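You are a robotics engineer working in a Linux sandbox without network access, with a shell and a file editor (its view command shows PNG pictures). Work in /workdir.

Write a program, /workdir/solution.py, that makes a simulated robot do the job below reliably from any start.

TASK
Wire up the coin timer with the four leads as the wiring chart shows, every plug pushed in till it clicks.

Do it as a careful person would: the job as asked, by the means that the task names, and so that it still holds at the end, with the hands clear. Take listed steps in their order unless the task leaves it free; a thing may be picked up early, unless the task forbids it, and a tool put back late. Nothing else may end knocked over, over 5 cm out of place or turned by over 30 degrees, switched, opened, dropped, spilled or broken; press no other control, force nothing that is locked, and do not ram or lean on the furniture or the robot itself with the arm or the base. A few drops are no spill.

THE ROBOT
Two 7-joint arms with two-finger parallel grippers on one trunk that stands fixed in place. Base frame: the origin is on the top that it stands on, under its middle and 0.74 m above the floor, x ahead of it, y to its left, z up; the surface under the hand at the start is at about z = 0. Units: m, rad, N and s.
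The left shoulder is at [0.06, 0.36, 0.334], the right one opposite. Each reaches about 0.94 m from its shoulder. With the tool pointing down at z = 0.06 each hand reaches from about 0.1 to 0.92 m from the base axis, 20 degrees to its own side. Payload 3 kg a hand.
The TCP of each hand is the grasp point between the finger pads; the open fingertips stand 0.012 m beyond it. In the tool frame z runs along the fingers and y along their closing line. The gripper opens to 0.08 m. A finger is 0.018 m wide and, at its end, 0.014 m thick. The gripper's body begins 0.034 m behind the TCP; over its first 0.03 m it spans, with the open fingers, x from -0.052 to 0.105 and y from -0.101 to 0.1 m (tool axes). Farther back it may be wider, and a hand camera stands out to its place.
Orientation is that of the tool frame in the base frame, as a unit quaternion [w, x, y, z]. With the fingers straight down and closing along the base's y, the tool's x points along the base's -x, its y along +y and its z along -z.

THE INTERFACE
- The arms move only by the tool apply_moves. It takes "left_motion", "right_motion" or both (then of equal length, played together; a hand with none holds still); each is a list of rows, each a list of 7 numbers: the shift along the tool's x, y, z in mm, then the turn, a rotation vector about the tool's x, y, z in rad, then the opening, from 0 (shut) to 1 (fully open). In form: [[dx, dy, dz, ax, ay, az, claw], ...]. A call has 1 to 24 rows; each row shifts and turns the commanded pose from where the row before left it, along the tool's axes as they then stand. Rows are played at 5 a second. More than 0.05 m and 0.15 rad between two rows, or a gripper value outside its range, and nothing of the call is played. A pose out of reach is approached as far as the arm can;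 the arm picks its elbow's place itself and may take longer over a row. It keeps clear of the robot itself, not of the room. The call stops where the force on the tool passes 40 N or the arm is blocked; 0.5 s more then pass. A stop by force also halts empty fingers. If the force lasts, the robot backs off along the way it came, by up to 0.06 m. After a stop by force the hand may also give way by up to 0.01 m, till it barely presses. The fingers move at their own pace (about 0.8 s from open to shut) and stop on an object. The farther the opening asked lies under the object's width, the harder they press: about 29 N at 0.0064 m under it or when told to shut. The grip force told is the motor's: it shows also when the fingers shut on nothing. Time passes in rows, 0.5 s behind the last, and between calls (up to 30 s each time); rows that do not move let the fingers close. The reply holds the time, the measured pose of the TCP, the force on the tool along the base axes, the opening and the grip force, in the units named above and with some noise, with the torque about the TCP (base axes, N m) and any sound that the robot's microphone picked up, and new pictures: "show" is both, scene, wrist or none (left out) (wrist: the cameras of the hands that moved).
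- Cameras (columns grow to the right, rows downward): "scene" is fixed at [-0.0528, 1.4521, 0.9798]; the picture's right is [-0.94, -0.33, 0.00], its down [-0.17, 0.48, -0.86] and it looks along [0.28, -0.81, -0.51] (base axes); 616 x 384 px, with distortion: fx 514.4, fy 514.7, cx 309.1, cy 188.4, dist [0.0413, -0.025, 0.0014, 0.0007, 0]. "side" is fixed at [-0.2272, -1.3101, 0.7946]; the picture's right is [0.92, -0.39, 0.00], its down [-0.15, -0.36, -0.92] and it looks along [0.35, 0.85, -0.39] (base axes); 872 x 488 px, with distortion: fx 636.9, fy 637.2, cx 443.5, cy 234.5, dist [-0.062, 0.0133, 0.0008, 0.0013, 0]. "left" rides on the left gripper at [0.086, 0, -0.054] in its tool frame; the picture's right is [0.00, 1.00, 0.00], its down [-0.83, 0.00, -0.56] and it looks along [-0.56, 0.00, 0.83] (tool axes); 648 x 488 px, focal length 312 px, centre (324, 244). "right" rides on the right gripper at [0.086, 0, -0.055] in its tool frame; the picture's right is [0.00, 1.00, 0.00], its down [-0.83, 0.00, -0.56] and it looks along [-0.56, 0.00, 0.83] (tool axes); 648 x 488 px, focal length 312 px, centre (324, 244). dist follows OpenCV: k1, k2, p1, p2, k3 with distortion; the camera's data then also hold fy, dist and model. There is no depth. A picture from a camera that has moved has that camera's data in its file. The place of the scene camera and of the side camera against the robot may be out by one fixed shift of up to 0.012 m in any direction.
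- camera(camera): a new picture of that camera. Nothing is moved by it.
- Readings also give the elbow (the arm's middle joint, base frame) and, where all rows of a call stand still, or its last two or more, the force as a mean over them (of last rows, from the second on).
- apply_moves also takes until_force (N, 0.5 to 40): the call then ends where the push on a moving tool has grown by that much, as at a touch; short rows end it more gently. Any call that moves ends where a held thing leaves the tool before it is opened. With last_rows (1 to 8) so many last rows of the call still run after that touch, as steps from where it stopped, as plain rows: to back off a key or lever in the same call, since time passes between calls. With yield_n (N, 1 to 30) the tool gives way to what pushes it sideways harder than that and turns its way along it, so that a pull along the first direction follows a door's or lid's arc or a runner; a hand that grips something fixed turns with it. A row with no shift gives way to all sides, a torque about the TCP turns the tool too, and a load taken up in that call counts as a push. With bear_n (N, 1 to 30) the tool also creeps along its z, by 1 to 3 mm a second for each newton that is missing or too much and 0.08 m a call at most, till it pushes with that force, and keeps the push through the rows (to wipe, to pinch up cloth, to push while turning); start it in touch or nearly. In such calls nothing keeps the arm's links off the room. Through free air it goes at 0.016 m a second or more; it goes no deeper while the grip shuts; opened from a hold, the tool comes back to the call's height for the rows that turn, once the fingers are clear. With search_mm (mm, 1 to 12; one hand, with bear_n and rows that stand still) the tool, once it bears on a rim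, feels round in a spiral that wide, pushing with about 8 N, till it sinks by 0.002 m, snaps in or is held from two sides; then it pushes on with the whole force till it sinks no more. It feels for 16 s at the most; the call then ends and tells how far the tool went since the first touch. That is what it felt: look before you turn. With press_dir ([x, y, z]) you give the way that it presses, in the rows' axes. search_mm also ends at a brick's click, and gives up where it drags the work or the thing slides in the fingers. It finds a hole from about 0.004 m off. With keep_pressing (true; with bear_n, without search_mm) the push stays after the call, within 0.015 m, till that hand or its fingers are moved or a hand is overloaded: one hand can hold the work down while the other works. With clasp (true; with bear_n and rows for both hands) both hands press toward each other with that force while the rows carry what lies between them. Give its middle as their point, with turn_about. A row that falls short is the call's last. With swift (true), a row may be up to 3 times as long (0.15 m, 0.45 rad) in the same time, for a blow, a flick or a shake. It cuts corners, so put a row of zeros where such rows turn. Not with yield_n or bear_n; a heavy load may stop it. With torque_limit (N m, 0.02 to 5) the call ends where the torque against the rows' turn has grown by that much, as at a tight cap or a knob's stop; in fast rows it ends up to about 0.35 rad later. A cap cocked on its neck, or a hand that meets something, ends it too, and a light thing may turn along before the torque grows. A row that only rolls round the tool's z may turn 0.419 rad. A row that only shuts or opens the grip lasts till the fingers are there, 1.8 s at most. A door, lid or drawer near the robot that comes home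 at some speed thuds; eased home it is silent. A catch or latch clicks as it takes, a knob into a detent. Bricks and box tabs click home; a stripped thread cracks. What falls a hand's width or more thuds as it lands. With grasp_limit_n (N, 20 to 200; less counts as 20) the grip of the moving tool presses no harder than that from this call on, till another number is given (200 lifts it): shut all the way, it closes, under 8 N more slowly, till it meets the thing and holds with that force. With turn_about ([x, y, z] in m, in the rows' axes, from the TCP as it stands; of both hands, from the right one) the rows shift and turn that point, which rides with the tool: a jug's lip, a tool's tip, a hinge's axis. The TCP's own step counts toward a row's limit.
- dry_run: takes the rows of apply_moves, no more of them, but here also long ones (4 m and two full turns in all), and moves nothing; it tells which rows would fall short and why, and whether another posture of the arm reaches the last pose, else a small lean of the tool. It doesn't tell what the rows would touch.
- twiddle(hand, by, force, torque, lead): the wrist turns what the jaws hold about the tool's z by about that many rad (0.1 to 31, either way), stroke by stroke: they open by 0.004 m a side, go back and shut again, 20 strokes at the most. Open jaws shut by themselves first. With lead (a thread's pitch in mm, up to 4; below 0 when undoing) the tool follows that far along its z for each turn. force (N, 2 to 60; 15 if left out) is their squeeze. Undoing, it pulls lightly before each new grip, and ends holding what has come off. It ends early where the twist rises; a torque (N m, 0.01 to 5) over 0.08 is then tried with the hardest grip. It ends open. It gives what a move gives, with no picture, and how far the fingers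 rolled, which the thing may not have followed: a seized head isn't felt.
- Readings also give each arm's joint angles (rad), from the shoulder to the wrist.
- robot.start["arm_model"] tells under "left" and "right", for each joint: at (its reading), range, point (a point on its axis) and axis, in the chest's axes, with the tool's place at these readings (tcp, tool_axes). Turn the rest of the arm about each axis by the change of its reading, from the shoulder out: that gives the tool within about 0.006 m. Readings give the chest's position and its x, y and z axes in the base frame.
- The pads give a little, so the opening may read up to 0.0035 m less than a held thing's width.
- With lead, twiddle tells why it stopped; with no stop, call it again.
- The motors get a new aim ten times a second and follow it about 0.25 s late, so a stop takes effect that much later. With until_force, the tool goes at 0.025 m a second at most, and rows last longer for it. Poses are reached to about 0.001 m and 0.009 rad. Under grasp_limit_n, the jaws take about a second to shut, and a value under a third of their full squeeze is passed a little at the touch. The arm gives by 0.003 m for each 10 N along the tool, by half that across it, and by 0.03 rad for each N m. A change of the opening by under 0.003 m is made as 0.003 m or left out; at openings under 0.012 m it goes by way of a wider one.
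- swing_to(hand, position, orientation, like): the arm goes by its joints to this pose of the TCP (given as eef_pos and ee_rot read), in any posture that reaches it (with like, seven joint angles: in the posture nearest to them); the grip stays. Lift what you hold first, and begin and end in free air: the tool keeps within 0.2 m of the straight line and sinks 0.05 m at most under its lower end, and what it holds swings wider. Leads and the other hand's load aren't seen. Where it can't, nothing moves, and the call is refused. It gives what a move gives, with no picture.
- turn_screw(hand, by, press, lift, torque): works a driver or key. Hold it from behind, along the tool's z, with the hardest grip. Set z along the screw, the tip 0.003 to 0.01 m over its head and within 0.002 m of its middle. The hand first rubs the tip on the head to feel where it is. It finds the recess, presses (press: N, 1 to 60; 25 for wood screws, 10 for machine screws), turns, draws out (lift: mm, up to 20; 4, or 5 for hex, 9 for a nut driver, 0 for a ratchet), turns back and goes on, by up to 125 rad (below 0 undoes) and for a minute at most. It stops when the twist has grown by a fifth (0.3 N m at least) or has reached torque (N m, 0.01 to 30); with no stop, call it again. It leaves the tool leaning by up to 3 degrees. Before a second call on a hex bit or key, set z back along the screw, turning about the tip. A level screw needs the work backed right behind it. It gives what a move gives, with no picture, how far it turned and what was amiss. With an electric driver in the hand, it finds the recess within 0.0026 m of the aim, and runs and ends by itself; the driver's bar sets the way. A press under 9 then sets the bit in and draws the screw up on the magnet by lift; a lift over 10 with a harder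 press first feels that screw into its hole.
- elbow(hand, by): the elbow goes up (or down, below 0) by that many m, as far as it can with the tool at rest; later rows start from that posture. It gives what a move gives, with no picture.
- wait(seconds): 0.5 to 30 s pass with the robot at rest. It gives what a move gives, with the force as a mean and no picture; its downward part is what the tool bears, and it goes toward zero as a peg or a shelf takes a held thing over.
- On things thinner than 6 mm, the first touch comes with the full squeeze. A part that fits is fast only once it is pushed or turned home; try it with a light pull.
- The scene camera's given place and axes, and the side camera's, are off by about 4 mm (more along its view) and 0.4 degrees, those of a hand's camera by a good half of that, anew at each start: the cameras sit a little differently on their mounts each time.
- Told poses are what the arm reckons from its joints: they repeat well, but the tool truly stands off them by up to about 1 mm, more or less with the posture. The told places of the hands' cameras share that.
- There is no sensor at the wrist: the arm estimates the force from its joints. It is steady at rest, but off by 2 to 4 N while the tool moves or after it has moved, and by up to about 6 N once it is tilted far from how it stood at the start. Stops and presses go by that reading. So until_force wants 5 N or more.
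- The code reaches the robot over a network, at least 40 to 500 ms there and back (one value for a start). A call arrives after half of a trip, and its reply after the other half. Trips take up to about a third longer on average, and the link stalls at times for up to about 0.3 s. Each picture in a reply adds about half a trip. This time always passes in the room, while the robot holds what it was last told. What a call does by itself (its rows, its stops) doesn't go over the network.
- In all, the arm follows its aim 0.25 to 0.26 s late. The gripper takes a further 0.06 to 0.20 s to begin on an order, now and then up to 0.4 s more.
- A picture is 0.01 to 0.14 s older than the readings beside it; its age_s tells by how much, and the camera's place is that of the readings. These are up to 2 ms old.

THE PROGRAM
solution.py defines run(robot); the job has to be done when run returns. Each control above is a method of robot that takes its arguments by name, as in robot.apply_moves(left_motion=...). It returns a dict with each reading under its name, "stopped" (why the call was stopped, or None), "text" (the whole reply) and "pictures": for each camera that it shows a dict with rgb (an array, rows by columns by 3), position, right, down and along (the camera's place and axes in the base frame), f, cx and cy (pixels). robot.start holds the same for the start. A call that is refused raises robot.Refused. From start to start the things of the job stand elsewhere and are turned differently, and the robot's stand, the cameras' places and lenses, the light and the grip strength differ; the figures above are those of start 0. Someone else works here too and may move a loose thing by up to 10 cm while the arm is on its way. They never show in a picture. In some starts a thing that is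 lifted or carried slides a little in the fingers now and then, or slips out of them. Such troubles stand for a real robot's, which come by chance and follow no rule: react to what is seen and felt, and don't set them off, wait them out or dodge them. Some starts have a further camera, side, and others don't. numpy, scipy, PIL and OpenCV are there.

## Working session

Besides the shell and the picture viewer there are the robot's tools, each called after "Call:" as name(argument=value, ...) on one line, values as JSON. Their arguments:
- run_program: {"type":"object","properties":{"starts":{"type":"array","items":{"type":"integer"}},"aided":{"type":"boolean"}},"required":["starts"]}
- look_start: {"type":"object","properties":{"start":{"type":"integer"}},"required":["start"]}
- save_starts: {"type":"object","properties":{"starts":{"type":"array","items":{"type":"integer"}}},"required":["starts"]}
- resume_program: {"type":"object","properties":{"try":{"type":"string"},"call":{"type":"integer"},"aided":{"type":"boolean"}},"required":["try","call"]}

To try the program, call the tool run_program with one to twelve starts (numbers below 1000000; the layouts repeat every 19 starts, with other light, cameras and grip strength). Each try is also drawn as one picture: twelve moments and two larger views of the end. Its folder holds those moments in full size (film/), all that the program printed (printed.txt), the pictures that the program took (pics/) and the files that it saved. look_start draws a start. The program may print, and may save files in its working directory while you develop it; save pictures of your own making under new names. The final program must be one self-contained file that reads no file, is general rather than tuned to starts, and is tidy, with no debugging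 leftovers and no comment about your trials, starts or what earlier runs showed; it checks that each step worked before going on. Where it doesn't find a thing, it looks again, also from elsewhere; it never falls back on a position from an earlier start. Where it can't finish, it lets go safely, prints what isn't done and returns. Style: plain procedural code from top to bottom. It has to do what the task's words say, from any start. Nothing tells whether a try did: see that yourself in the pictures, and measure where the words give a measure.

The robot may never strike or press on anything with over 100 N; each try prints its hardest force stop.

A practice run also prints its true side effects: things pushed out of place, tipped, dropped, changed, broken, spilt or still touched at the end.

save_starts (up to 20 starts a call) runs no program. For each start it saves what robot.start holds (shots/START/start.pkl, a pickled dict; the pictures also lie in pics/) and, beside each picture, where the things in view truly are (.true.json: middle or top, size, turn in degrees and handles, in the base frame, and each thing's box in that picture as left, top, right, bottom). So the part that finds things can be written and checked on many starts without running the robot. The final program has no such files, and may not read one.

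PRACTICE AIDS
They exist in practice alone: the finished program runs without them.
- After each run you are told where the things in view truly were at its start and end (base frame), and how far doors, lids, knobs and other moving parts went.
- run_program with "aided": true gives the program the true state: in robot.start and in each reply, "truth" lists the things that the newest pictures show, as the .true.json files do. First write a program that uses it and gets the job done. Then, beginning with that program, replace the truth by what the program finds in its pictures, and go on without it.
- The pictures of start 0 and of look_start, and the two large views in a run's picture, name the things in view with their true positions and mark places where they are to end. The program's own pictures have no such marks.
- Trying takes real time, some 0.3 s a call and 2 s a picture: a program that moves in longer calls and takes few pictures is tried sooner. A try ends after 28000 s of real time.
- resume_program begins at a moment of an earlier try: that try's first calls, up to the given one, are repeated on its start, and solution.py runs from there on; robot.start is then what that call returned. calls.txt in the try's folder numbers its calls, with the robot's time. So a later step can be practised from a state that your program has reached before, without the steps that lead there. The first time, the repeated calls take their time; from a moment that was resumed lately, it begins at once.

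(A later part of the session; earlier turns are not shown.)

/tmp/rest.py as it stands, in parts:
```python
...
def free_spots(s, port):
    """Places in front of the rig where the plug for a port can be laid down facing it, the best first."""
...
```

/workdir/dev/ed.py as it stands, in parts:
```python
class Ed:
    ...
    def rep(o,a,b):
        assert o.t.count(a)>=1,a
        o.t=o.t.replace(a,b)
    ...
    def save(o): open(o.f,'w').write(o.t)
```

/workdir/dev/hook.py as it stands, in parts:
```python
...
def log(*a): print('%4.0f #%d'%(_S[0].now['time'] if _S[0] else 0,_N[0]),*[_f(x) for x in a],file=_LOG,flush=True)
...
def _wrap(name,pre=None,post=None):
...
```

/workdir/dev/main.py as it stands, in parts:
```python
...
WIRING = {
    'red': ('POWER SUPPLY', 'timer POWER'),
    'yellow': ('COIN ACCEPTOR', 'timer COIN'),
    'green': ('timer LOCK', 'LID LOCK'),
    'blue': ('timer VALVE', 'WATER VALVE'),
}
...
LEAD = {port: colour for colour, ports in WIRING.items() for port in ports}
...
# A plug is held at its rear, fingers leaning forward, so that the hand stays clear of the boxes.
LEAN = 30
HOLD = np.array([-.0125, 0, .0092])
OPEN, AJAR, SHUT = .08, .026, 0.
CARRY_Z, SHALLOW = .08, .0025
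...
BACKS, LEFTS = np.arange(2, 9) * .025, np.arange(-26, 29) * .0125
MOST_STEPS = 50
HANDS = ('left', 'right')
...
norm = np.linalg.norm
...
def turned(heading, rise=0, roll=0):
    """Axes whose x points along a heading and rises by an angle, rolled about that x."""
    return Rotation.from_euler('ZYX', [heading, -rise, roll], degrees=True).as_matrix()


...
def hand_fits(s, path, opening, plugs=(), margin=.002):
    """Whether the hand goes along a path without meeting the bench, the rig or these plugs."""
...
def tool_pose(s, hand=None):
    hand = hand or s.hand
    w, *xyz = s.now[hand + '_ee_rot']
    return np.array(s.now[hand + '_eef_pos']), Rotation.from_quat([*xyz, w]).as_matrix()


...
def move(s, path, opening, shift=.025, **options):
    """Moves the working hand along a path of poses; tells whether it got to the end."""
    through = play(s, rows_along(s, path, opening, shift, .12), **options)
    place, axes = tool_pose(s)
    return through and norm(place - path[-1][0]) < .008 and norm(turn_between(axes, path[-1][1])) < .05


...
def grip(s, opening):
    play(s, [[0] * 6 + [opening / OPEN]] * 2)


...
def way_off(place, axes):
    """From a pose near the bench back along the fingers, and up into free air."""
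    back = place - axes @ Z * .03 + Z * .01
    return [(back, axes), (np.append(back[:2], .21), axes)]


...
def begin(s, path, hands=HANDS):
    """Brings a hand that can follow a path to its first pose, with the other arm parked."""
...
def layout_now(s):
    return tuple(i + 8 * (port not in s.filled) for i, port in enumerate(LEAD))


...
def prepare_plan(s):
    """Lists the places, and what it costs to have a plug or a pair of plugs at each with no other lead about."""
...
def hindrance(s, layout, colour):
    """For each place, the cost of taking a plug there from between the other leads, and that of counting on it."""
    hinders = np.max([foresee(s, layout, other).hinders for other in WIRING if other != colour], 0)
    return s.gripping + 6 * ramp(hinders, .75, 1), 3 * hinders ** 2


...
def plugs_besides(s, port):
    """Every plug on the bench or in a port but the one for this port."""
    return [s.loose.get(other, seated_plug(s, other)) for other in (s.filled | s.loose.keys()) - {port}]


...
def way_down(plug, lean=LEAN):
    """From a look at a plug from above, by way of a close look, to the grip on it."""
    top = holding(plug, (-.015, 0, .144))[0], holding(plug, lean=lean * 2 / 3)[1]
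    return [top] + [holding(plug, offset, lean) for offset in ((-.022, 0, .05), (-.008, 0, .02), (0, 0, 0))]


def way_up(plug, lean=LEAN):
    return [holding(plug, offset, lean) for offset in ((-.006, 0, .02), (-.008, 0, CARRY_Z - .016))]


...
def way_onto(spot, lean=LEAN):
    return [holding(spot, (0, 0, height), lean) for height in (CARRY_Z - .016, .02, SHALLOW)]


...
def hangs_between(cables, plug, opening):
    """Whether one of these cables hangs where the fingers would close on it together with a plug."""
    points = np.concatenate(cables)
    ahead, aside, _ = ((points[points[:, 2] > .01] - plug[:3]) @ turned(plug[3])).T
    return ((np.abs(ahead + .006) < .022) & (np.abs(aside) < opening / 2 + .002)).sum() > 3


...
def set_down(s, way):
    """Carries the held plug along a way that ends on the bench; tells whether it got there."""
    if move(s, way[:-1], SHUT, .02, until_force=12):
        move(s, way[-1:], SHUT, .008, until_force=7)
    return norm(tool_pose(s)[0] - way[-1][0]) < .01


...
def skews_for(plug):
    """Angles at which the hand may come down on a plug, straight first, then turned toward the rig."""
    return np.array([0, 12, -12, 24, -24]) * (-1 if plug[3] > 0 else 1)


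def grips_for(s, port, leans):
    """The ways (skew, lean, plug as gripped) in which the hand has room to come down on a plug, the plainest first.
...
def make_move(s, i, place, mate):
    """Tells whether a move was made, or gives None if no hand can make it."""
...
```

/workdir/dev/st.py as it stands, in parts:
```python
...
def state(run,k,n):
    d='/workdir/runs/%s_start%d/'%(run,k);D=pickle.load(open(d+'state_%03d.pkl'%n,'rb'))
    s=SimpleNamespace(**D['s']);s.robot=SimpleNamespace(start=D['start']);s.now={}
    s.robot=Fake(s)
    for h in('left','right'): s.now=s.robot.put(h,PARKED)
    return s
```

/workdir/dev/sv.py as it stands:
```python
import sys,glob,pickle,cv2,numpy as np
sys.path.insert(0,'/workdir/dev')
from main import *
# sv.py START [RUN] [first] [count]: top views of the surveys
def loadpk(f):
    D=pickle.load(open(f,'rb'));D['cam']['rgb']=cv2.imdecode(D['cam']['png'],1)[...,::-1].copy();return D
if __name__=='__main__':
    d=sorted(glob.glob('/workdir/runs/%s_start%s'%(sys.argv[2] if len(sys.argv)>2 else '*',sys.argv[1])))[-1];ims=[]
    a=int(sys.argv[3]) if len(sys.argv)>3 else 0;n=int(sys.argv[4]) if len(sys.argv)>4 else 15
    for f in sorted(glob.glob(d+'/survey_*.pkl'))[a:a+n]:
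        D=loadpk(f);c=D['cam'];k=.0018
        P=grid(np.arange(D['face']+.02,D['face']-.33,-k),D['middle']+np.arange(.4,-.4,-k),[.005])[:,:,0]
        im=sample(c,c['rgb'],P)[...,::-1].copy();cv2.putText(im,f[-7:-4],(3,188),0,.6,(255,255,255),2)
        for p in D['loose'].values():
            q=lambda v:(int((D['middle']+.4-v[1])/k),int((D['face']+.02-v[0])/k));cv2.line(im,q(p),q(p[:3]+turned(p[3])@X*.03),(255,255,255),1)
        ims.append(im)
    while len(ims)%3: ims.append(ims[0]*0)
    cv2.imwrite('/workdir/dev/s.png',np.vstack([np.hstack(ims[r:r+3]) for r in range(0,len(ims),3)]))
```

```bash
cd /workdir; sed -n 860,1261p dev/main.py; cat dev/hook.py
```

```text
# ---------------------------------------------------------------- handling a plug

def plugs_besides(s, port):
    """Every plug on the bench or in a port but the one for this port."""
    return [s.loose.get(other, seated_plug(s, other)) for other in (s.filled | s.loose.keys()) - {port}]


def holding(plug, offset=(0, 0, 0), lean=LEAN):
    """The tool's pose that holds a plug, shifted in the plug's axes."""
    hold = HOLD * [lean / LEAN, 1, 1] - Z * .0025 * (1 - lean / LEAN)
    return plug[:3] + turned(*plug[3:]) @ (hold + offset), turned(*plug[3:]) @ tool(0, lean)


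def gripped(plug, skew, aside=0):
    """A plug as it lies once the closing fingers have turned it and pushed it aside. The turn squeezes it forward."""
    shift = turned(plug[3] + skew) @ [.008 + .00018 * abs(skew), aside, 0] - turned(plug[3]) @ X * .008
    return plug + np.append(shift, skew)


def opening_for(skew):
    return AJAR + .0003 * abs(skew)


def way_down(plug, lean=LEAN):
    """From a look at a plug from above, by way of a close look, to the grip on it."""
    top = holding(plug, (-.015, 0, .144))[0], holding(plug, lean=lean * 2 / 3)[1]
    return [top] + [holding(plug, offset, lean) for offset in ((-.022, 0, .05), (-.008, 0, .02), (0, 0, 0))]


def way_up(plug, lean=LEAN):
    return [holding(plug, offset, lean) for offset in ((-.006, 0, .02), (-.008, 0, CARRY_Z - .016))]


def way_in(goal):
    """To just before a port and a little under it, where the port shows above the held plug."""
    return [holding(goal, (-.04, 0, CARRY_Z - .05)), holding(goal, (-.035, 0, 0)), holding(goal, (-.028, 0, -.014))]


def way_onto(spot, lean=LEAN):
    return [holding(spot, (0, 0, height), lean) for height in (CARRY_Z - .016, .02, SHALLOW)]


def way_aloft(s, plug, over, landing, spot, lean):
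    """Up till a lead dangles, across to above a landing place, and down so that its mate lies there and its cable in a bow."""
    x, y = landing[0] + .022, landing[1] + .02 * np.sign(landing[1] - spot[1])
    ahead = min(x + .06, s.face - .02)
    stations = [(plug[0] - .01, plug[1], .27), (min(over[0], s.face - .03), over[1], LIFT_Z), (ahead, y, LIFT_Z), (ahead, y, .4),
                (x, y, .36), (x - .05, (y + spot[1]) / 2, .25), (spot[0] - .03, spot[1], .13)]
    return [(np.array(station), tool(0, lean)) for station in stations]


def pick_up(s, port, skew, lean, shallow):
    """From above a plug, measures it twice and grips it; gives how it then lies, or None.

    A shallow grip keeps the fingertips above cables that lie beside the plug.
    """
    colour, plug, s.lean = LEAD[port], s.loose[port], lean
    above, rest = picture(s), WIRING.keys() - {colour}
    view = above, evidence(above, colour)
    seen, quality = fit_plug([view], plug)
    if quality < .4 or norm(seen[:2] - plug[:2]) > .015 or abs(wrap(seen[3] - plug[3])) > 20:
        return None
    if not move(s, way_down(gripped(seen, skew), lean)[1:2], opening_for(skew), .03, until_force=12):
        return None
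    close = picture(s)
    plug, _ = fit_plug([view, (close, evidence(close, colour))], seen, free=(0, 1, 2, 3))
    if np.divide(*plug_cover(close, plug, evidence(close, colour))) < .45 or lies_across(above, rest, plug):
        return None
    s.lifted = SHALLOW * (shallow or clutter(above, rest, plug - np.append(turned(plug[3]) @ X * .01, 0), .014, .032) > .01)
    plug[2] = max(BODY[2] / 2, plug[2] - .001) + s.lifted
    cables = [cable_points(s, above, other) for other in rest]
    for leeway, skew in product((0, .006), sorted(skews_for(plug), key=lambda other: abs(other - skew))):
        held, opening = free_grip(s, port, plug, skew, lean, cables, leeway), opening_for(skew)
        if held is not None:
            break
    else:
        return None
    move(s, way_down(held, lean)[1:], opening, .008, until_force=8)
    if norm(tool_pose(s)[0] - holding(held, lean=lean)[0]) > (.0065 if shallow else .004):
        return None
    grip(s, SHUT)
    if not .011 < width(s) < BODY[1]:
        grip(s, opening)
        return None
    return held


def lies_across(camera, colours, plug):
    """Whether one of these leads hides a part of a plug's body."""
    top = plug[:3] + grid(np.arange(-.012, .012, .001), np.arange(-.005, .0051, .001), [BODY[2] / 2])[:, :, 0] @ turned(plug[3]).T
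    return sum((sample(camera, camera['masks'][colour], top) > .4).mean() for colour in colours) > .03


def hangs_between(cables, plug, opening):
    """Whether one of these cables hangs where the fingers would close on it together with a plug."""
    points = np.concatenate(cables)
    ahead, aside, _ = ((points[points[:, 2] > .01] - plug[:3]) @ turned(plug[3])).T
    return ((np.abs(ahead + .006) < .022) & (np.abs(aside) < opening / 2 + .002)).sum() > 3


def free_grip(s, port, plug, skew, lean, cables, leeway=0):
    """The plug as gripped by a hand that keeps off the other leads, a little to one side if need be; or None."""
    opening = opening_for(skew)
    for aside in (0, .0035, -.0035):
        held = gripped(plug, skew, aside)
        fits = hand_fits(s, way_down(held, lean)[1:], opening - leeway, plugs_besides(s, port), .002 - leeway / 3)
        if fits and not hangs_between(cables, held, opening - .005):
            return held
    return None


def in_hand(s, camera, port):
    """How far the held plug's middle stands above its proper place, and its pitch (rad); None if not held well.

    Seen from behind, a plug that points up shows its top. One that points down has its rear raised and shows its underside.
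    """
    heights = np.arange(-.02, .02, .0002)
    axes, mask = turned(*s.goals[port][3:]), camera['masks'][LEAD[port]]
    rear = tool_pose(s)[0] - axes @ (HOLD + X * BODY[0] / 2)
    strips = [sample(camera, mask, rear + grid([0], side * np.linspace(.003, .0055, 6), heights)[0] @ axes.T) for side in (1, -1)]
    run = np.cumsum(2 * np.mean(strips, 1).min(0) - 1)
    bottom, top = heights[run[:100].argmin()], heights[100 + run[100:].argmax()]
    raised, tall = bottom + .0071, top - bottom
    down = ramp(raised + s.lifted, .0015, .003)
    underside = down * max(0, tall - .0134)
    pitch = 60 * (1 - down) * max(0, tall - .0158) - 50 * max(0, raised + s.lifted - .0006) - 38 * underside
    if width(s) < .011 or tall < .011 or not -.38 < pitch < .25 or abs(raised + s.lifted) > .007:
        return None
    return raised + underside + .014 * pitch, pitch


def set_down(s, way):
    """Carries the held plug along a way that ends on the bench; tells whether it got there."""
    if move(s, way[:-1], SHUT, .02, until_force=12):
        move(s, way[-1:], SHUT, .008, until_force=7)
    return norm(tool_pose(s)[0] - way[-1][0]) < .01


def lay_down(s, port):
    """Lays the held plug on a free spot of the bench, and lets go."""
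    i, layout, tries = list(LEAD).index(port), layout_now(s), 0
    costs = (s.strain.T if i % 2 else s.strain)[s.spots, layout[i ^ 1]] + s.going_on[i, s.spots] + s.putting[i, 0]
    costs += sum(hindrance(s, layout, LEAD[port]))[s.spots] + 4 * norm(s.places[s.spots, :2] - tool_pose(s)[0][:2], axis=1)
    for spot in s.places[s.spots[np.argsort(costs)[:90:3]]]:
        place, axes = tool_pose(s)
        clear = np.array([min(place[0], s.face - .06), place[1], place[2]])
        way = [(clear, axes), (np.append(clear[:2], CARRY_Z), axes)] + way_onto(spot, s.lean)
        if width(s) < .003 or tries > 2:
            break
        if hand_fits(s, way, AJAR, plugs_besides(s, port)) and can_follow(s, way):
            if set_down(s, way):
                break
            tries += 1
    grip(s, AJAR)


def ease_off(s):
    """Takes back what is left of a push."""
    for _ in range(4):
        force = np.array(s.now[s.hand + '_force'])
        if norm(force) > 8:
            play(s, [[*(tool_pose(s)[1].T @ force * .2), 0, 0, 0, SHUT], [0] * 7])


def push(s, aim, home):
    """Pushes the held plug's tip into its port, then brings the pads in line and pushes on till it clicks."""
    place, axes = aim
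    press = dict(bear_n=27, press_dir=(axes.T @ X).tolist())
    s.clicked = False
    if not move(s, [(place - X * .005, axes)], SHUT, .002, until_force=8):
        play(s, [[0] * 7] * 5, search_mm=4, **press)
    for wiggle in np.array([0 * Z, -Z, Z, Y, -Y]) * .002:
        off = home[0] + wiggle - tool_pose(s)[0]
        if s.clicked or width(s) < .011 or not -.006 < off[0] < .009 or norm(off[1:]) > .01:
            break
        play(s, [[*(axes.T @ (off * [0, 250, 250])), 0, 0, 0, SHUT]] * 4 + [[0] * 7] * 4, **press)
    ease_off(s)
    return s.clicked


def seating(goal, height, rise):
    """The tool's pose that holds a plug in its port, lower by a height and pitched up by an angle (rad)."""
    place, axes = holding(np.array([0, 0, -height, 0, np.degrees(rise)]))
    return goal[:3] + turned(*goal[3:]) @ place, turned(*goal[3:]) @ axes


def plug_in(s, port):
    """Aims the held plug at its port by sight and pushes it in, twice if need be."""
    colour, goal = LEAD[port], s.goals[port].copy()
    for _ in range(2):
        if not move(s, way_in(goal)[1:], SHUT, .008, until_force=14):
            return False
        camera = picture(s, 4)
        held = in_hand(s, camera, port)
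        if held is None:
            return False
        middle, quality = find_port(camera, port_place(s, port), colour in FLAT)
        if quality > .3:
            goal[1:3] = middle[1:]
        # A plug that points down is levelled, as far as there is room to lean the hand.
        (raised, pitch), tip = held, .012 if colour in FLAT else .009
        for rise in np.array([1, .5, 0]) * np.clip(-pitch - .04, 0, .22):
            aim, home = (seating(goal, raised + lever * (pitch + rise), rise) for lever in (.024, -.006))
            way = [(aim[0] - X * (tip + gap), aim[1]) for gap in (.009, .005)]
            if not rise or (hand_fits(s, way + [home], BODY[1] - .004, plugs_besides(s, port)) and can_follow(s, way + [home])):
                break
        move(s, way, SHUT, .008, until_force=14)
        if push(s, aim, home):
            return True
        place, axes = tool_pose(s)
        move(s, [(place - X * .02, axes)], SHUT, .006)
    return False


def skews_for(plug):
    """Angles at which the hand may come down on a plug, straight first, then turned toward the rig."""
    return np.array([0, 12, -12, 24, -24]) * (-1 if plug[3] > 0 else 1)


def grips_for(s, port, leans):
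    """The ways (skew, lean, plug as gripped) in which the hand has room to come down on a plug, the plainest first.

    Once a plug has given trouble, they are taken at random.
    """
    plug, cables = s.loose[port], [s.cables[colour] for colour in WIRING if colour != LEAD[port]]
    grips = [(skew, lean, free_grip(s, port, plug, skew, lean, cables)) for skew, lean in product(skews_for(plug), leans)]
    if s.setbacks[port] > 1:
        s.dice.shuffle(grips)
    return [way for way in grips if way[2] is not None]


def connect(s, port):
    """Takes a plug from the bench to its port. Gives None if no hand can do that from where it lies."""
    goal, others = s.goals[port], plugs_besides(s, port)
    for skew, _, held in grips_for(s, port, [LEAN]):
        way = way_up(held) + way_in(goal)
        if s.misses < 4 and hand_fits(s, way, BODY[1] - .004, others) and begin(s, way_down(held) + way + [holding(goal)]):
            break
    else:
        return None
    plug = pick_up(s, port, skew, LEAN, False)
    if plug is None:
        return False
    if LEAD[port] in FLAT and width(s) < BODY[2]:
        s.on_edge.add(port)
        grip(s, AJAR)
    elif move(s, way_up(plug) + way_in(goal)[:1], SHUT, .02, until_force=14) and plug_in(s, port):
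        s.home.add(port)
        grip(s, AJAR)
    else:
        lay_down(s, port)
    return True


def shift(s, port, spot, landing):
    """Takes a plug to a spot on the bench; with a landing place, it lifts the whole lead and lays the mate there.

    Gives None if no hand can do that.
    """
    plug, others = s.loose[port], plugs_besides(s, port)
    overs = [plug]
    if landing is not None:
        # The hand rises to above the mate if it can. But a lead that lies under another would wind round it so.
        free = not weighed_down(s, layout_now(s), s.stack, LEAD[port])
        overs = [*np.linspace(s.loose.get(MATE[port], plug), plug, 3)[:2 * free]]
        overs += [plug[:3] + Y * np.clip(landing[1] - plug[1], -most, most) for most in (0, .05, .1, .15)]
    for (skew, lean, held), over in product(grips_for(s, port, (10, LEAN, 0))[:4], overs):
        onto = way_onto(spot, lean)
        aloft = [] if landing is None else way_aloft(s, plug, over, landing, spot, lean)
        way = way_up(held, lean) + aloft + onto + way_off(*onto[-1])
        if s.misses < 4 and hand_fits(s, way, AJAR - .007, others) and begin(s, way_down(held, lean) + way):
            break
    else:
        return None
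    plug = pick_up(s, port, skew, lean, True)
    if plug is None:
        return False
    lifted = move(s, way_up(plug, lean) + aloft[:3], SHUT, .02, until_force=12)
    if lifted and (not aloft or move(s, aloft[3:], SHUT, .012)) and set_down(s, onto):
        grip(s, AJAR)
    else:
        lay_down(s, port)
    return True


def grip_seated(s, port, way):
    """Grips a plug that sits in its port, with a hand that can go on along a way."""
    down, s.lean = way_down(s.goals[port]), LEAN
    rise(s)
    if not begin(s, down + way) or not move(s, down[1:], AJAR, .012, until_force=8):
        return False
    grip(s, SHUT)
    return True


def pull_out(s, port):
    """Takes a plug from its port back to the bench."""
    out = [holding(s.goals[port], (-.035, 0, 0))]
    if not grip_seated(s, port, out):
        return None
    move(s, out, SHUT, .004)
    s.home.discard(port)
    lay_down(s, port)
    return True


def press_home(s, port):
    """Presses a plug home once more, since a tug on its lead may have drawn it out a little without a sound."""
    if grip_seated(s, port, []):
        if width(s) > .011:
            play(s, [[0] * 7] * 5, bear_n=20, press_dir=(tool_pose(s)[1].T @ X).tolist())
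            ease_off(s)
        else:
            s.home.discard(port)
        grip(s, AJAR)


def make_move(s, i, place, mate):
    """Tells whether a move was made, or gives None if no hand can make it."""
    port, spot, s.misses = list(LEAD)[i], s.places[place].copy(), 0
    if port in s.filled:
        return pull_out(s, port)
    if place == i:
        return connect(s, port)
    spot[3] = outward(i) * np.clip(outward(i) * sprung(i, spot, s.places[mate]), 0, 25)
    return shift(s, port, spot, s.places[mate] if s.rough[mate] else None)


def next_step(s):
    """Makes the best move that the arms can follow. Tells whether anything could be tried."""
    prepare_plan(s)
    if any(pull_out(s, port) for port in s.filled - s.home):
        return True
    for _ in range(16):
        _, (i, place, mate) = plan(s)
        port = list(LEAD)[i]
        if port not in s.loose and port not in s.filled:
            break
        done = make_move(s, i, place, mate)
        if done:
            s.stack = after_move(layout_now(s), s.stack, (i, place, mate))[1]
            s.setbacks = {other: count / 2 for other, count in s.setbacks.items()}
            s.setbacks[port] = s.unfit[port] = 0
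            if place != i and port not in s.filled:
                s.moved[LEAD[port]] += 1
                s.done.append((i, s.places[place]))
            s.landed.discard(port)
            if s.rough[mate]:
                s.setbacks[MATE[port]] = s.unfit[MATE[port]] = 0
                s.landed.add(MATE[port])
                s.on_edge -= {port, MATE[port]}
        if done is not None:
            s.setbacks[port] += not done
            return True
        # What no hand can do is made dearer, and the next best move is sought.
        if place == i:
            s.unfit[port] += 3
            s.going_on[i, 8 + i] += 3
        else:
            kinds = slice(1, 3) if s.rough[mate] else slice(0, 1)
            s.putting[i, kinds] += 1 + 5 * nearness(s.places[s.spots], s.places[[place]], .035)[:, 0]
    return False


def wire_up(s):
    idle, pressed = 0, False
    for _ in range(MOST_STEPS):
        survey(s, idle)
        # A plug that has clicked counts as out only if a look from elsewhere misses it too.
        if s.home - s.filled:
            survey(s, idle + 1)
            s.home &= s.filled
        if len(s.home) < len(PORTS):
            idle, pressed = 0 if next_step(s) else idle + 1, False
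        elif pressed:
            return
        else:
            for port in PORTS:
                press_home(s, port)
            pressed = True
        if idle > 8:
            raise Stuck('no plug is found that a hand can take')
    raise Stuck('too many setbacks')


def run(robot):
    # Till the rig is found, it is taken to stand close by, so that the hands keep high.
    s = SimpleNamespace(robot=robot, now=robot.start, hand='left', face=.3, middle=.1, dice=np.random.default_rng(0),
                        camera_shift={hand: np.zeros(3) for hand in HANDS}, grey={hand: np.ones(3) for hand in HANDS},
                        clicked=False, misses=0, done=[], lifted=0, lean=LEAN, stack=tuple(WIRING), home=set(), landed=set(), on_edge=set(),
                        setbacks=dict.fromkeys(PORTS, 0), unfit=dict.fromkeys(PORTS, 0), moved=dict.fromkeys(WIRING, 0))
    try:
        get_ready(s)
        find_rig(s)
        size_up_reach(s)
        wire_up(s)
        print('All four leads are plugged in.')
    except (Stuck, robot.Refused) as reason:
        grip(s, AJAR)
        rise(s)
        print(f'Stopped: {reason}. Not plugged in: {", ".join(sorted(set(PORTS) - s.home))}.')


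# ======== development logging
import time as _t, pickle as _pk
MOST_STEPS=32
_LOG=open('log.txt','w');_G=globals();_S=[None];_T=[None];_N=[0];_RES=None
_SH={'POWER SUPPLY':'rL','timer POWER':'rR','COIN ACCEPTOR':'yL','timer COIN':'yR','timer LOCK':'gL','LID LOCK':'gR','timer VALVE':'bL','WATER VALVE':'bR'}
def _f(v):
    if isinstance(v,np.ndarray):
        if v.shape==(4,): return '[%.0f %.0f %.0f]'%((_S[0].face-v[0])*1000,(v[1]-_S[0].middle)*1000,v[3])
        if v.shape==(3,): return '[%.1f %.1f %.1f]'%tuple(v*1000)
        return str(np.round(v,1).tolist()).replace(' ','')
    if isinstance(v,(float,np.floating)): return '%.3g'%v
    if isinstance(v,(list,tuple)): return '('+' '.join(_f(x) for x in v)+')'
    if isinstance(v,(dict,SimpleNamespace)): return ''
    return _SH.get(str(v),str(v))
def log(*a): print('%4.0f #%d'%(_S[0].now['time'] if _S[0] else 0,_N[0]),*[_f(x) for x in a],file=_LOG,flush=True)
def _truth(col=None):
    T=_T[0]
    if not T: return []
    T=T['things'] if isinstance(T,dict) else T;o=[]
    for t in T:
        if 'plug' in t['name'] and (col is None or col in t['name']):
            c=t['name'].split()[0];h=t['yaw']+90;g=np.append(np.array(t['centre'])+turned(h)@X*(-.003 if c in FLAT else -.0014),wrap(h))
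            o.append((c[0],g,'z%.0f'%(g[2]*1000),t['tilt'],round((t['foot_top_z'][1]-t['foot_top_z'][0])*1000)))
    return o
def _wrap(name,pre=None,post=None):
    f=_G[name]
    def g(*a,**k):
        if a and isinstance(a[0],SimpleNamespace): _S[0]=a[0]
        if pre: pre(*a,**k)
        r=f(*a,**k)
        if post: post(r,*a,**k)
        return r
    _G[name]=g
class _R:
    def __init__(o,r): o.r=r;o.start=r.start;o.Refused=r.Refused
    def __getattr__(o,n):
        def g(**k):
            try: r=getattr(o.r,n)(**k)
            except o.r.Refused as e: log('  !refused',n,str(e)[:100]);raise
            _N[0]+=1
            if n=='camera': _T[0]=r.get('truth');return r
            if n=='dry_run':
                if 'short' in r['text']: log('  !dry',r['text'][25:130].replace('\n',' '))
                return r
            x=' '.join(l for l in r['text'].split('\n') if not l.startswith(('left_','right_','time','chest','stopped','stops so far','head pan')) and 'joints allow' not in l)
            st=(r.get('stopped') or '').replace('stopped in ','').replace('the force on the tool changed by as much as was asked','FORCE').split('; the commanded')[0].replace('the left tool went since the first touch','').replace('the right tool went since the first touch','')
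            x=x.replace('the left tool went since the first touch','').replace('the right tool went since the first touch','')
            if (st or x) and not ('snap' in x and 'bear_n' in k and 'search_mm' not in k): log('  !',n[:5],'srch'*('search_mm' in k),st[:100],x[:120],r.get(_S[0].hand+'_force'))
            return r
        return g
def _near(col,p):
    T=_truth(col)
    return min(T,key=lambda t:norm(t[1][:3]-p[:3])) if T else None
def _dump(kind,s,cam,**k):
    c={a:b for a,b in cam.items() if a not in('masks','grey','rgb','vivid')};c['png']=cv2.imencode('.png',cam['rgb'][...,::-1])[1]
    _pk.dump(dict(cam=c,pose=tool_pose(s),truth=_T[0],face=s.face,middle=s.middle,grey=s.grey[s.hand],width=width(s),**k),open('%s_%03d.pkl'%(kind,_N[0]),'wb'))
def _presurvey(s,o):
    _pk.dump(dict(s={k:v for k,v in vars(s).items() if k not in('robot','view','now','foreseen','places','putting','taking','going_on','strain','landings','off_bench','laying','gripping','rough','spots')},start={k:v for k,v in s.robot.start.items() if k in('arm_model','chest axes','chest position')}),open('state_%03d.pkl'%_N[0],'wb'));s._at=_N[0]
def _survey(r,s,o):
    log('SURVEY@%d'%s._at,'home',len(s.home),*['open:'+_SH[p] for p in s.filled-s.home],*[_SH[p]+_f(v) for p,v in s.loose.items()],'/','stack',''.join(c[0] for c in s.stack),*['%s>%s:%.0f'%(a[0],b[0],v) for (a,b),v in crossings(s,s.view).items() if v>1],*['MISSING:'+_SH[p] for p in PORTS if p not in s.filled and p not in s.loose])
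    _dump('survey',s,s.view,loose=s.loose,filled=s.filled,home=s.home)
    bad=[t for t in _truth() if (t[1][2]<.03 or t[1][0]<s.face-.0165) and (abs(t[3]-90)>4 or t[4]>16 or t[1][2]>.009 or min([norm(t[1][:2]-p[:2])+abs(wrap(t[1][3]-p[3]))/3000 for p in s.loose.values()]+[1])>.008)]
    if bad: log('   odd',*bad)
def _inhand(r,s,cam,port):
    col=LEAD[port]
    p=tool_pose(s)[0]-HOLD;t=_near(col,p);s._ih=('ih',r if r is None else [r[0]*1000,round(90+r[1]*57.3)],*(('true',t[1][:3]-p,t[3],round(t[1][3])) if t else ()));_dump('hand',s,cam,colour=col,lifted=s.lifted)
    if r is None: log(' ',*s._ih,'w',width(s)*1000)
def _pick(r,s,port,skew,lean,sh):
    t=_near(LEAD[port],s.loose[port])
    log('  pick',port,s.hand[0],'sk%d l%d%s'%(skew,lean,' sh'*(s.lifted>0)),r,'w',width(s)*1000,*(('err',turned(r[3]-skew).T@(r[:3]-turned(r[3])@X*(.008+.00018*abs(skew))+turned(r[3]-skew)@X*.008-t[1][:3]-Z*s.lifted),round(wrap(r[3]-skew-t[1][3]))) if r is not None and t else ('line',_LINE.get('pick_up'),t)))
def _push(r,s,aim,home):
    log('  push',r,tool_pose(s)[0]-home[0],'lean%.0f'%np.degrees(np.arcsin(home[1][0,2])),*s._ih,*s._po,'F',np.array(s.now[s.hand+'_force'])/1000)
    if not r:
        cam=picture(s,4);_dump('fail',s,cam);p=tool_pose(s)[0]-HOLD;t=_near(None,p)
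        if t: log('    after',t[1][:3]-p,t[3],round(t[1][3]))
def _pl(s,p): return '%s(%.0f,%.0f)'%('~'*bool(s.rough[p]),(s.face-s.places[p,0])*1e3,(s.places[p,1]-s.middle)*1e3)
def _plan(r,s):
    i,p,m=r[1];log('  plan %.1f |'%r[0],list(_SH.values())[i]+('' if p==i else _pl(s,p))+(_pl(s,m) if s.rough[m] else ''))
import sys as _sys
_LINE={}
def _lines(name):
    f=_G[name]
    def prof(fr,ev,arg):
        if ev=='return' and fr.f_code is f.__code__: _LINE[name]=fr.f_lineno-f.__code__.co_firstlineno
    def g(*a,**k):
        _sys.setprofile(prof)
        try: return f(*a,**k)
        finally: _sys.setprofile(None)
    _G[name]=g
_lines('pick_up')
_wrap('survey',pre=_presurvey,post=_survey)
_wrap('check_camera',post=lambda r,s:r or log('camera FAILED',s.hand))
_wrap('find_rig',post=lambda r,s:log('rig %.1f %.1f'%(s.face*1000,s.middle*1000),s.camera_shift['left'],s.camera_shift['right']))
_wrap('size_up_reach',post=lambda r,s:log('rolls',*[_SH[p]+'%d'%g[5] for p,g in s.goals.items() if g[5]]))
_wrap('find_port',post=lambda r,c,p,f:setattr(_S[0],'_po',('port',r[0]-p,r[1])))
_wrap('in_hand',post=_inhand)
_wrap('connect',post=lambda r,s,port:r or log('CONNECT',port,r))
_wrap('shift',post=lambda r,s,port,spot,l:log('STEP' if l is None else 'LIFT',port,spot,'' if l is None else l,r))
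_wrap('plan',post=_plan)
_wrap('pull_out',post=lambda r,s,p:log('PULLOUT',p,r))
_wrap('grip_seated',post=lambda r,s,p,w:r or log('SEATED grip failed',p))
_wrap('lay_down',pre=lambda *a:log('  laydown'))
_wrap('swing',post=lambda r,s,g,p=None:r or log('  swing failed',s.hand,np.array(s.now[s.hand+'_joint angles']),g))
_wrap('pick_up',post=_pick)
_wrap('push',post=_push)
_wrap('move',post=lambda r,s,p,*a,**k:r or s.now['stopped'] or log('  move short',tool_pose(s)[0]-p[-1][0],norm(turn_between(tool_pose(s)[1],p[-1][1]))))
_run=run
def run(robot):
    t=_t.time();R=_R(robot)
    if _RES:
        D=_pk.loads(_RES[1]);R.start={**robot.start,**D['start']};_N[0]=_RES[0]
        def back(s): vars(s).update(D['s']);_S[0]=s
        _G['get_ready']=back;_G['find_rig']=_G['size_up_reach']=lambda s:None
    _run(R);log('END real',_t.time()-t,'cpu',_t.process_time(),open('printed.txt').read() if 0 else '')
```

```bash
cd /workdir/dev; cat b.sh; sh b.sh 48 025 | cut -c1-210 | head -120
```

```text
python lb.py "$@" | sed 's/ w 1[45][.0-9]* err \[[^]]*\] -\?[0-9]*//g; s/; !F[0-9]//g; s/; !srch//g; s/ODD [^;]*;//' | sed 's/! [a-z]* *head pan[^;]*; //g' | cut -c1-300
/workdir/runs/025_start48
rig 440.5 41.0 [1.3 -1.3 0.5] [2.5 0.8 -1.2]; rolls; 
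@14 h0 rL[114 144 30] rR[55 38 28] yL[70 -223 -23] yR[118 -333 -24] gL[49 339 -32] gR[117 239 -32] bL[110 -55 34] bR[43 -156 32] rygb; P16.9 bL; bL l l30 ; OK; 
@39 h1 rgby; P14.9 yL(175,-75)~(200,-225); yL l l10 sh ; 
@58 h1 yL[175 -74 -12] yR[160 -195 -70] bR[48 -228 -30] gybr;  P13.3 rL(150,163)~(175,12); rL r l10 sh ; 
@80 h1 rL[148 164 -6] rR[172 11 -24] gybr; P13.4 rL(50,213); rL r l10 sh ; 
@94 h1 rL[47 215 -4] rR[169 12 -52] gybr; P13.4 bR; No; P14.4 bR(100,-150); No; P15.5 bR(75,-225); No; P16.4 bR; No; P16.9 bR(150,-238); No; P17.9 bR(175,-150); No; P19.0 bL(75,-125)~(125,-238); ! apply   heard
@107 h0 yL[213 -76 -24] bL[209 -159 -19] bR[59 -211 -22] gyrb;  P17.7 bR(150,-38)~(175,112); bR r l10 sh ; 
@127 h0 rR[223 77 132] yL[73 56 -35] yR[114 -39 -50] bL[186 81 50] bR[152 -41 7] gryb;  P18.7 yL(100,50)~(125,-100); yL r l10 sh ; 
@146 h0 rR[174 16 -55] yL[97 51 0] yR[128 -96 -40] bL[135 12 14] gbry;  P15.7 yR; yR r l30 ; OK; 
@165 h1 gbry;  P14.6 yL; yL r l30 ; OK; 
@189 h2 gbyr; P12.8 rR(75,50); rR r l10 sh ; 
@204 h2 rR[66 50 -4] bL[144 -20 -8] gbyr; P13.1 rR(75,112); rR r l10 sh ; 
@220 h2 rR[74 112 2] gbyr; P12.8 bR(100,-188)~(125,-75); No; P12.8 bL(100,-62)~(125,-175); No; P14.0 bL(50,-125)~(125,-238); No; P14.1 bR(50,-225)~(125,-112); No; P15.1 bL(150,-125)~(175,-238); No; P15.1 bR(175
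@224 h2 gbyr; P13.6 rR(125,88); rR r l10 sh ; 
@238 h2 rR[124 89 0] gbyr; P12.9 bR(100,-188)~(125,-75); No; P12.9 bL(100,-62)~(125,-175); No; P14.1 bL(50,-125)~(125,-238); No; P14.2 bR(50,-225)~(125,-112); No; P15.2 bL(150,-125)~(175,-238); No; P15.2 bR(175
@242 h2 gbyr; P13.3 rL(100,200); No; P13.4 rR(50,75); rR r l10 sh ; 
@256 h2 rR[48 75 -1] gbyr; P14.1 rR; rR r l30 ; OK; 
@276 h3 gbyr; P13.2 rL; rL r l30 ; OK; 
@299 h4 gbyr; P11.6 bL(100,-50)~(125,-162); No; P11.6 bR(100,-188)~(125,-75); No; P12.7 bL(50,-112)~(125,-225); No; P12.9 bR(50,-225)~(125,-112); No; P13.8 bL(150,-112)~(175,-225); No; P13.9 bR(175,-213)~(200,-
@303 h4 gbyr; P11.4 bL(100,-50)~(125,-162); No; P11.4 bR(100,-188)~(125,-75); No; P12.5 bL(50,-112)~(125,-225); No; P12.7 bR(50,-225)~(125,-112); No; P13.6 bL(150,-112)~(175,-225); No; P13.7 bR(175,-213)~(200,-
@305 h4 bR[143 -25 58] MISSING:bL gbyr; P12.7 bR(100,-188)~(125,-75); bR l l10 sh None w 26 line 28; False; 
@320 h4 bL[147 -21 -8] bR[151 -45 1] gbyr;  P12.5 bL(100,-62)~(125,-175); No; P13.6 bL(50,-125)~(125,-238); No; P14.0 bR(100,-188)~(125,-75); No; P14.8 bL(150,-125)~(175,-238); No; P15.3 bR(50,-225)~(125,-112);
@324 h4 gbyr; P8.8 bL(100,-50)~(125,-162); No; P9.9 bL(50,-112)~(125,-225); No; P10.3 bR(100,-188)~(125,-75); No; P11.1 bL(150,-112)~(175,-225); No; P11.6 bR(50,-225)~(125,-112); No; P12.4 bL(150,0)~(175,-150);
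@326 h4 bR[145 -26 56] MISSING:bL gbyr; P13.8 bR(100,-188)~(125,-75); bR l l10 sh None w 26 line 10; False; 
@332 h4 bL[147 -21 -8] bR[151 -45 0] gbyr; P11.8 bL(100,-62)~(125,-175); No; P13.0 bL(50,-125)~(125,-238); No; P14.1 bL(150,-125)~(175,-238); No; P14.8 bR(100,-188)~(125,-75); No; P15.3 bL(150,0)~(175,-150); No
@336 h4 gbyr; P8.8 bL(100,-50)~(125,-162); No; P9.9 bL(50,-112)~(125,-225); No; P11.1 bL(150,-112)~(175,-225); No; P11.8 bR(100,-188)~(125,-75); No; P12.4 bL(150,0)~(175,-150); No; P13.1 bR(50,-225)~(125,-112);
@338 h4 bR[145 -26 56] MISSING:bL gbyr; P15.1 bR(100,-188)~(125,-75); bR l l10 sh None w 26 line 28; False; 
@348 h4 bL[147 -22 -8] bR[152 -46 0] gbyr; P11.7 bL(100,-62)~(125,-175); No; P12.8 bL(50,-125)~(125,-238); No; P13.9 bL(150,-125)~(175,-238); No; P15.1 bL(150,0)~(175,-150); No; P16.2 bR(100,-188)~(125,-75); No
@352 h4 gbyr; P8.8 bL(100,-50)~(125,-162); No; P9.9 bL(50,-112)~(125,-225); No; P11.1 bL(150,-112)~(175,-225); No; P12.3 bL(150,0)~(175,-150); No; P13.3 bR(100,-188)~(125,-75); No; P13.8 bL(175,-62)~(200,-175);
@354 h4 bR[145 -26 56] MISSING:bL gbyr; P16.7 bR(100,-188)~(125,-75)5; bR l sk-24 l10 sh None w 33 line 32; False; 
@365 h4 bL[139 -15 -1] bR[164 -54 1] gbyr;  P12.1 bL(100,-62)~(125,-175); bL l l10 sh ; 
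@384 h4 bL[99 -63 0] bR[118 -147 -21] gyrb;  P9.5 bR; bR l l30 ; OK; 
@404 h5 bL[90 -85 72] gyrb;  P8.8 bL; bL l sk-12 l30 ; OK; END real 2.57e+03 cpu 119 
```

```bash
cd /workdir; ls runs/025_start48 | head -50 | tr '\n' ' '; cat dev/sv3.py; cat dev/st.py
```

```text
calls.txt film film.png hand_035.pkl hand_161.pkl hand_180.pkl hand_270.pkl hand_291.pkl hand_399.pkl hand_419.pkl log.txt pics printed.txt solution.py state_014.pkl state_039.pkl state_058.pkl state_080.pkl state_094.pkl state_107.pkl state_127.pkl state_146.pkl state_165.pkl state_189.pkl state_204.pkl state_220.pkl state_224.pkl state_238.pkl state_242.pkl state_256.pkl state_276.pkl state_299.pkl state_303.pkl state_305.pkl state_320.pkl state_324.pkl state_326.pkl state_332.pkl state_336.pkl state_338.pkl state_348.pkl state_352.pkl state_354.pkl state_365.pkl state_384.pkl state_404.pkl survey_017.pkl survey_043.pkl survey_061.pkl survey_083.pkl import glob,cv2,numpy as np,sys
from sv import *
# sv3.py RUN START:index:y0 ... zoomed top views (0.3 m wide)
ims=[]
for a in sys.argv[2:]:
    k,n,y0=map(int,a.split(':'))
    f=sorted(glob.glob('/workdir/runs/%s_start%d/survey_*.pkl'%(sys.argv[1],k)))[n];D=loadpk(f);c=D['cam'];kk=.0008
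    P=grid(np.arange(D['face']+.01,D['face']-.29,-kk),D['middle']+y0/1000+np.arange(.15,-.15,-kk),[.005])[:,:,0]
    im=sample(c,c['rgb'],P)[...,::-1].copy();cv2.putText(im,'%d:%s'%(k,f[-7:-4]),(3,368),0,.5,(255,255,255),1);ims.append(im)
while len(ims)%4: ims.append(ims[0]*0)
cv2.imwrite('s.png',np.vstack([np.hstack(ims[r:r+4]) for r in range(0,len(ims),4)]))
# load a saved state
from p2 import *
import glob
def state(run,k,n):
    d='/workdir/runs/%s_start%d/'%(run,k);D=pickle.load(open(d+'state_%03d.pkl'%n,'rb'))
    s=SimpleNamespace(**D['s']);s.robot=SimpleNamespace(start=D['start']);s.now={}
    s.robot=Fake(s)
    for h in('left','right'): s.now=s.robot.put(h,PARKED)
    return s
```

```bash
cd /workdir/dev; python sv3.py 025 48:4:-100 48:5:-100 48:6:0 48:7:0 48:8:0 48:10:0 48:12:0 48:21:0
```

```text
(no output)
```

View /workdir/dev/s.png

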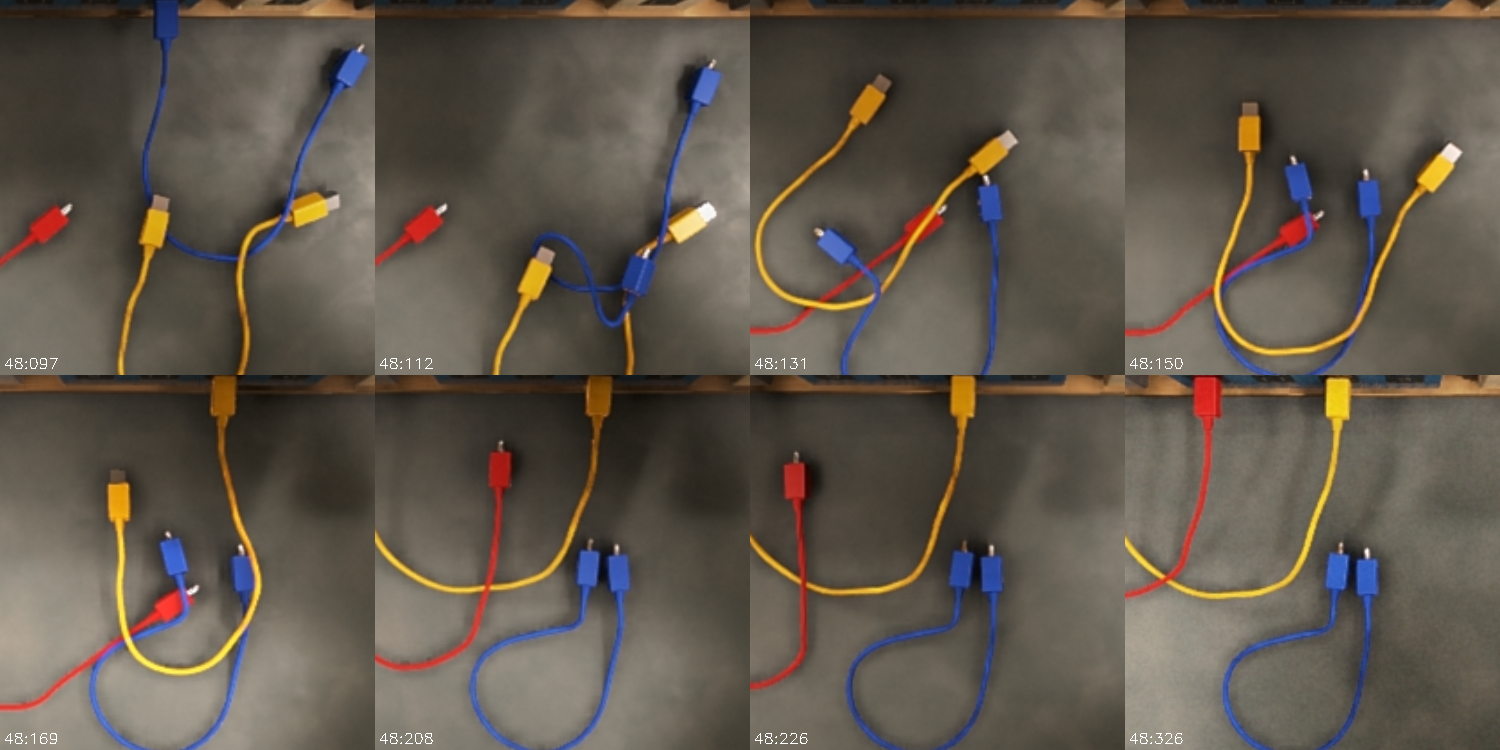

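```bash
cd /workdir/dev; cat ed.py; cat rs.py; cat > /tmp/e.py <<'EOF'
from ed import *
e=Ed('main.py')
e.rep("OPEN, AJAR, SHUT = .08, .026, 0.","OPEN, AJAR, NARROW, SHUT = .08, .026, .016, 0.")
e.rep("LEAN = 30\n","LEAN = 30\nLEANS = (10, LEAN, 0)\n")
e.rep("MOST_STEPS = 50","MOST_STEPS = 70")
e.rep("grips_for(s, port, (10, LEAN, 0))[:4]","grips_for(s, port, LEANS)[:4]")
e.rep('''def lay_down(s, port):
    """Lays the held plug on a free spot of the bench, and lets go."""
    i, layout, tries = list(LEAD).index(port), layout_now(s), 0
    costs = (s.strain.T if i % 2 else s.strain)[s.spots, layout[i ^ 1]] + s.going_on[i, s.spots] + s.putting[i, 0]
    costs += sum(hindrance(s, layout, LEAD[port]))[s.spots] + 4 * norm(s.places[s.spots, :2] - tool_pose(s)[0][:2], axis=1)
    for spot in s.places[s.spots[np.argsort(costs)[:90:3]]]:
''','''def free_spots(s, port, near):
    """Spots on the bench where a plug may be laid, the handiest and nearest first."""
    i, layout = list(LEAD).index(port), layout_now(s)
    costs = (s.strain.T if i % 2 else s.strain)[s.spots, layout[i ^ 1]] + s.going_on[i, s.spots] + s.putting[i, 0]
    costs += sum(hindrance(s, layout, LEAD[port]))[s.spots] + 10 * norm(s.places[s.spots, :2] - near[:2], axis=1)
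    return s.places[s.spots[np.argsort(costs)[:90:3]]]


def lay_down(s, port):
    """Lays the held plug on a free spot of the bench, and lets go."""
    tries = 0
    for spot in free_spots(s, port, tool_pose(s)[0]):
''')
e.rep('''def grip_seated(s, port, way):''','''def tug(s, port):
    """Draws a plug by its cable to a free spot, from where the fingers cannot take it. Tells whether a hand could try."""
    plug, others, s.misses = s.loose[port], plugs_besides(s, port), 0
    cables = [s.cables[colour] for colour in WIRING if colour != LEAD[port]]
    grips = [(back, lean, plug - np.append(turned(plug[3]) @ X * back, -skew))
             for skew, back, lean in product(skews_for(plug), (.026, .034, .042), LEANS[:2])]
    grips = [(back, lean, tail) for back, lean, tail in grips
             if hand_fits(s, way_down(tail, lean), NARROW, others) and not hangs_between(cables, tail, NARROW)]
    for spot, (back, lean, tail) in product(free_spots(s, port, plug)[:3], grips[:4]):
        down, way = way_down(tail, lean), way_up(tail, lean)[:1] + way_onto(spot - [back, 0, 0, 0], lean)[1:]
        if s.misses < 4 and hand_fits(s, way, NARROW, others) and begin(s, down + way + way_off(*way[-1])):
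            break
    else:
        return False
    move(s, down[1:2], NARROW, .03, until_force=12)
    move(s, down[2:], NARROW, .008, until_force=8)
    grip(s, SHUT)
    set_down(s, way)
    grip(s, NARROW)
    return True


def grip_seated(s, port, way):''')
e.rep('''            break
        done = make_move(s, i, place, mate)
''','''            break
        if port in s.loose and (s.setbacks[port] > 2 or not grips_for(s, port, LEANS)) and tug(s, port):
            s.setbacks[port] = s.unfit[port] = 0
            return True
        done = make_move(s, i, place, mate)
''')
e.save()
e=Ed('hook.py')
e.rep("MOST_STEPS=32","MOST_STEPS=40")
e.rep("_wrap('pull_out',","_wrap('tug',post=lambda r,s,p:log('TUG',p,r))\n_wrap('pull_out',")
e.save()
EOF
PYTHONPATH=. python /tmp/e.py; grep -n "TUG\|PULLOUT" lb.py | head; cat lb.py | head -50
```

```text
class Ed:
    def __init__(o,f): o.f=f;o.t=open(f).read()
    def rep(o,a,b):
        assert o.t.count(a)>=1,a
        o.t=o.t.replace(a,b)
    def between(o,a,b,new):
        i=o.t.index(a);j=o.t.index(b,i);o.t=o.t[:i]+new+o.t[j:]
    def save(o): open(o.f,'w').write(o.t)
import sys,glob
# rs.py RUN START CALL [steps]: solution.py that goes on from a saved state
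d=glob.glob('/workdir/runs/%s_start%s'%(sys.argv[1],sys.argv[2]))[0];n=int(sys.argv[3])
t=open('/workdir/dev/main.py').read()+open('/workdir/dev/hook.py').read()+'\n_RES=(%d,%r)\n'%(n,open(d+'/state_%03d.pkl'%n,'rb').read())
if len(sys.argv)>4: t+='MOST_STEPS=%s\n'%sys.argv[4]
open('/workdir/solution.py','w').write(t)
import sys,glob,re
# lb.py START [RUN] [from call] [to call]: a brief log
d=sorted(glob.glob('/workdir/runs/%s_start%s'%(sys.argv[2] if len(sys.argv)>2 else '*',sys.argv[1])))[-1];print(d)
a,b=(int(sys.argv[3]) if len(sys.argv)>3 else 0),(int(sys.argv[4]) if len(sys.argv)>4 else 9999)
last={};out=[];L=open(d+'/log.txt').read().split('\n');odd=set()
for n,l in enumerate(L):
    m=re.match(r'\s*(\d+) #(\d+) +(.*)',l)
    if not m: continue
    c,x=int(m[2]),m[3]
    if x.startswith('SURVEY'):
        P={k:tuple(map(float,v.split())) for k,v in re.findall(r'(\w\w)\[([^]]*)\]',x)}
        ch=[k+'[%d %d %d]'%v for k,v in P.items() if k not in last or max(abs(v[0]-last[k][0]),abs(v[1]-last[k][1]),abs(v[2]-last[k][2]))>12 or (c>=a and not out)]
        last={k:(v if any(z.startswith(k) for z in ch) else last[k]) for k,v in P.items()}
        x='\n@%s h%s '%(x.split()[0][7:],x.split()[2])+' '.join(ch+re.findall(r'(?:open|MISSING):\w+',x)+re.findall(r'stack (\w+)',x))
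    elif x.startswith('odd'):
        o=[q for q in re.findall(r'\((\w) \[([^]]*)\] z(\d+) (\d+) (\d+)\)',x) if abs(int(q[3])-90)>9 or int(q[2])>10 or int(q[4])<=16]
        n_=[q for q in o if (q[0],int(q[1].split()[1])//15) not in odd];odd={(q[0],int(q[1].split()[1])//15) for q in o}
        if not n_: continue
        x='ODD '+' '.join('%s[%s]z%s t%s'%q[:4] for q in n_)
    elif x.startswith('plan'): x='P'+x.split()[1]+x.split('|')[1]
    elif x.startswith('pick'): x=re.sub(r' w 15[.\d]* err.*','',re.sub(r'\[[^]]*\]','',x,count=1) if 'None' not in x else x.split(' (')[0]).replace('sk0 ','')[5:]
    elif x.startswith('push True'): x='OK'
    elif x.startswith('!'):
        if 'FORCE  (' in x: x='!F'+x.split('row ')[1].split()[0]
        elif 'srch' in x: x='!srch'
        else: x=x[:70]
    elif x.startswith(('STEP','LIFT')):
        if x.endswith('True'): continue
        x=x.split()[-1].replace('None','No')
    elif x.startswith('CONNECT'): x=x.split()[-1].replace('None','No')
    if x.startswith('hangs') or x.endswith('None'):
        x='hangs' if x[0]=='h' else x.split(' [')[0]+' No'
        if x in out[-2:]: continue
    if a<=c<=b: out.append(x)
print('; '.join(out))
```

```bash
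cd /workdir/dev; cat > /tmp/t.py <<'EOF'
from st import *
import main as M,time
for n,port in((220,'timer VALVE'),(220,'WATER VALVE'),(94,'WATER VALVE')):
    s=state('025',48,{220:224,94:107}[n])
    t=time.time();M.prepare_plan(s)
    print(n,port,s.loose[port],len(M.grips_for(s,port,M.LEANS)))
    print([(round((s.face-p[0])*1e3),round((p[1]-s.middle)*1e3)) for p in M.free_spots(s,port,s.loose[port])[:3]])
    print(M.tug(s,port),s.hand,time.time()-t)
EOF
OMP_NUM_THREADS=1 PYTHONPATH=. python /tmp/t.py 2>&1 | tail -20; python rs.py 025 48 220 7; grep -n "^220\|^ *220\|^221\|^219" ../runs/025_start48/calls.txt | cut -c1-150
```

```text
Traceback (most recent call last):
  File "/tmp/t.py", line 1, in <module>
    from st import *
  File "/workdir/dev/st.py", line 2, in <module>
    from p2 import *
  File "/workdir/dev/p2.py", line 2, in <module>
    from p1 import *
  File "/tmp/p1.py", line 1, in <module>
    from off import *
  File "/tmp/off.py", line 3, in <module>
    from main import *
  File "/tmp/main.py", line 11, in <module>
    import cv2
ModuleNotFoundError: No module named 'cv2'
219:219 591.8 s apply_moves
220:220 593.0 s apply_moves
221:221 595.6 s apply_moves
```

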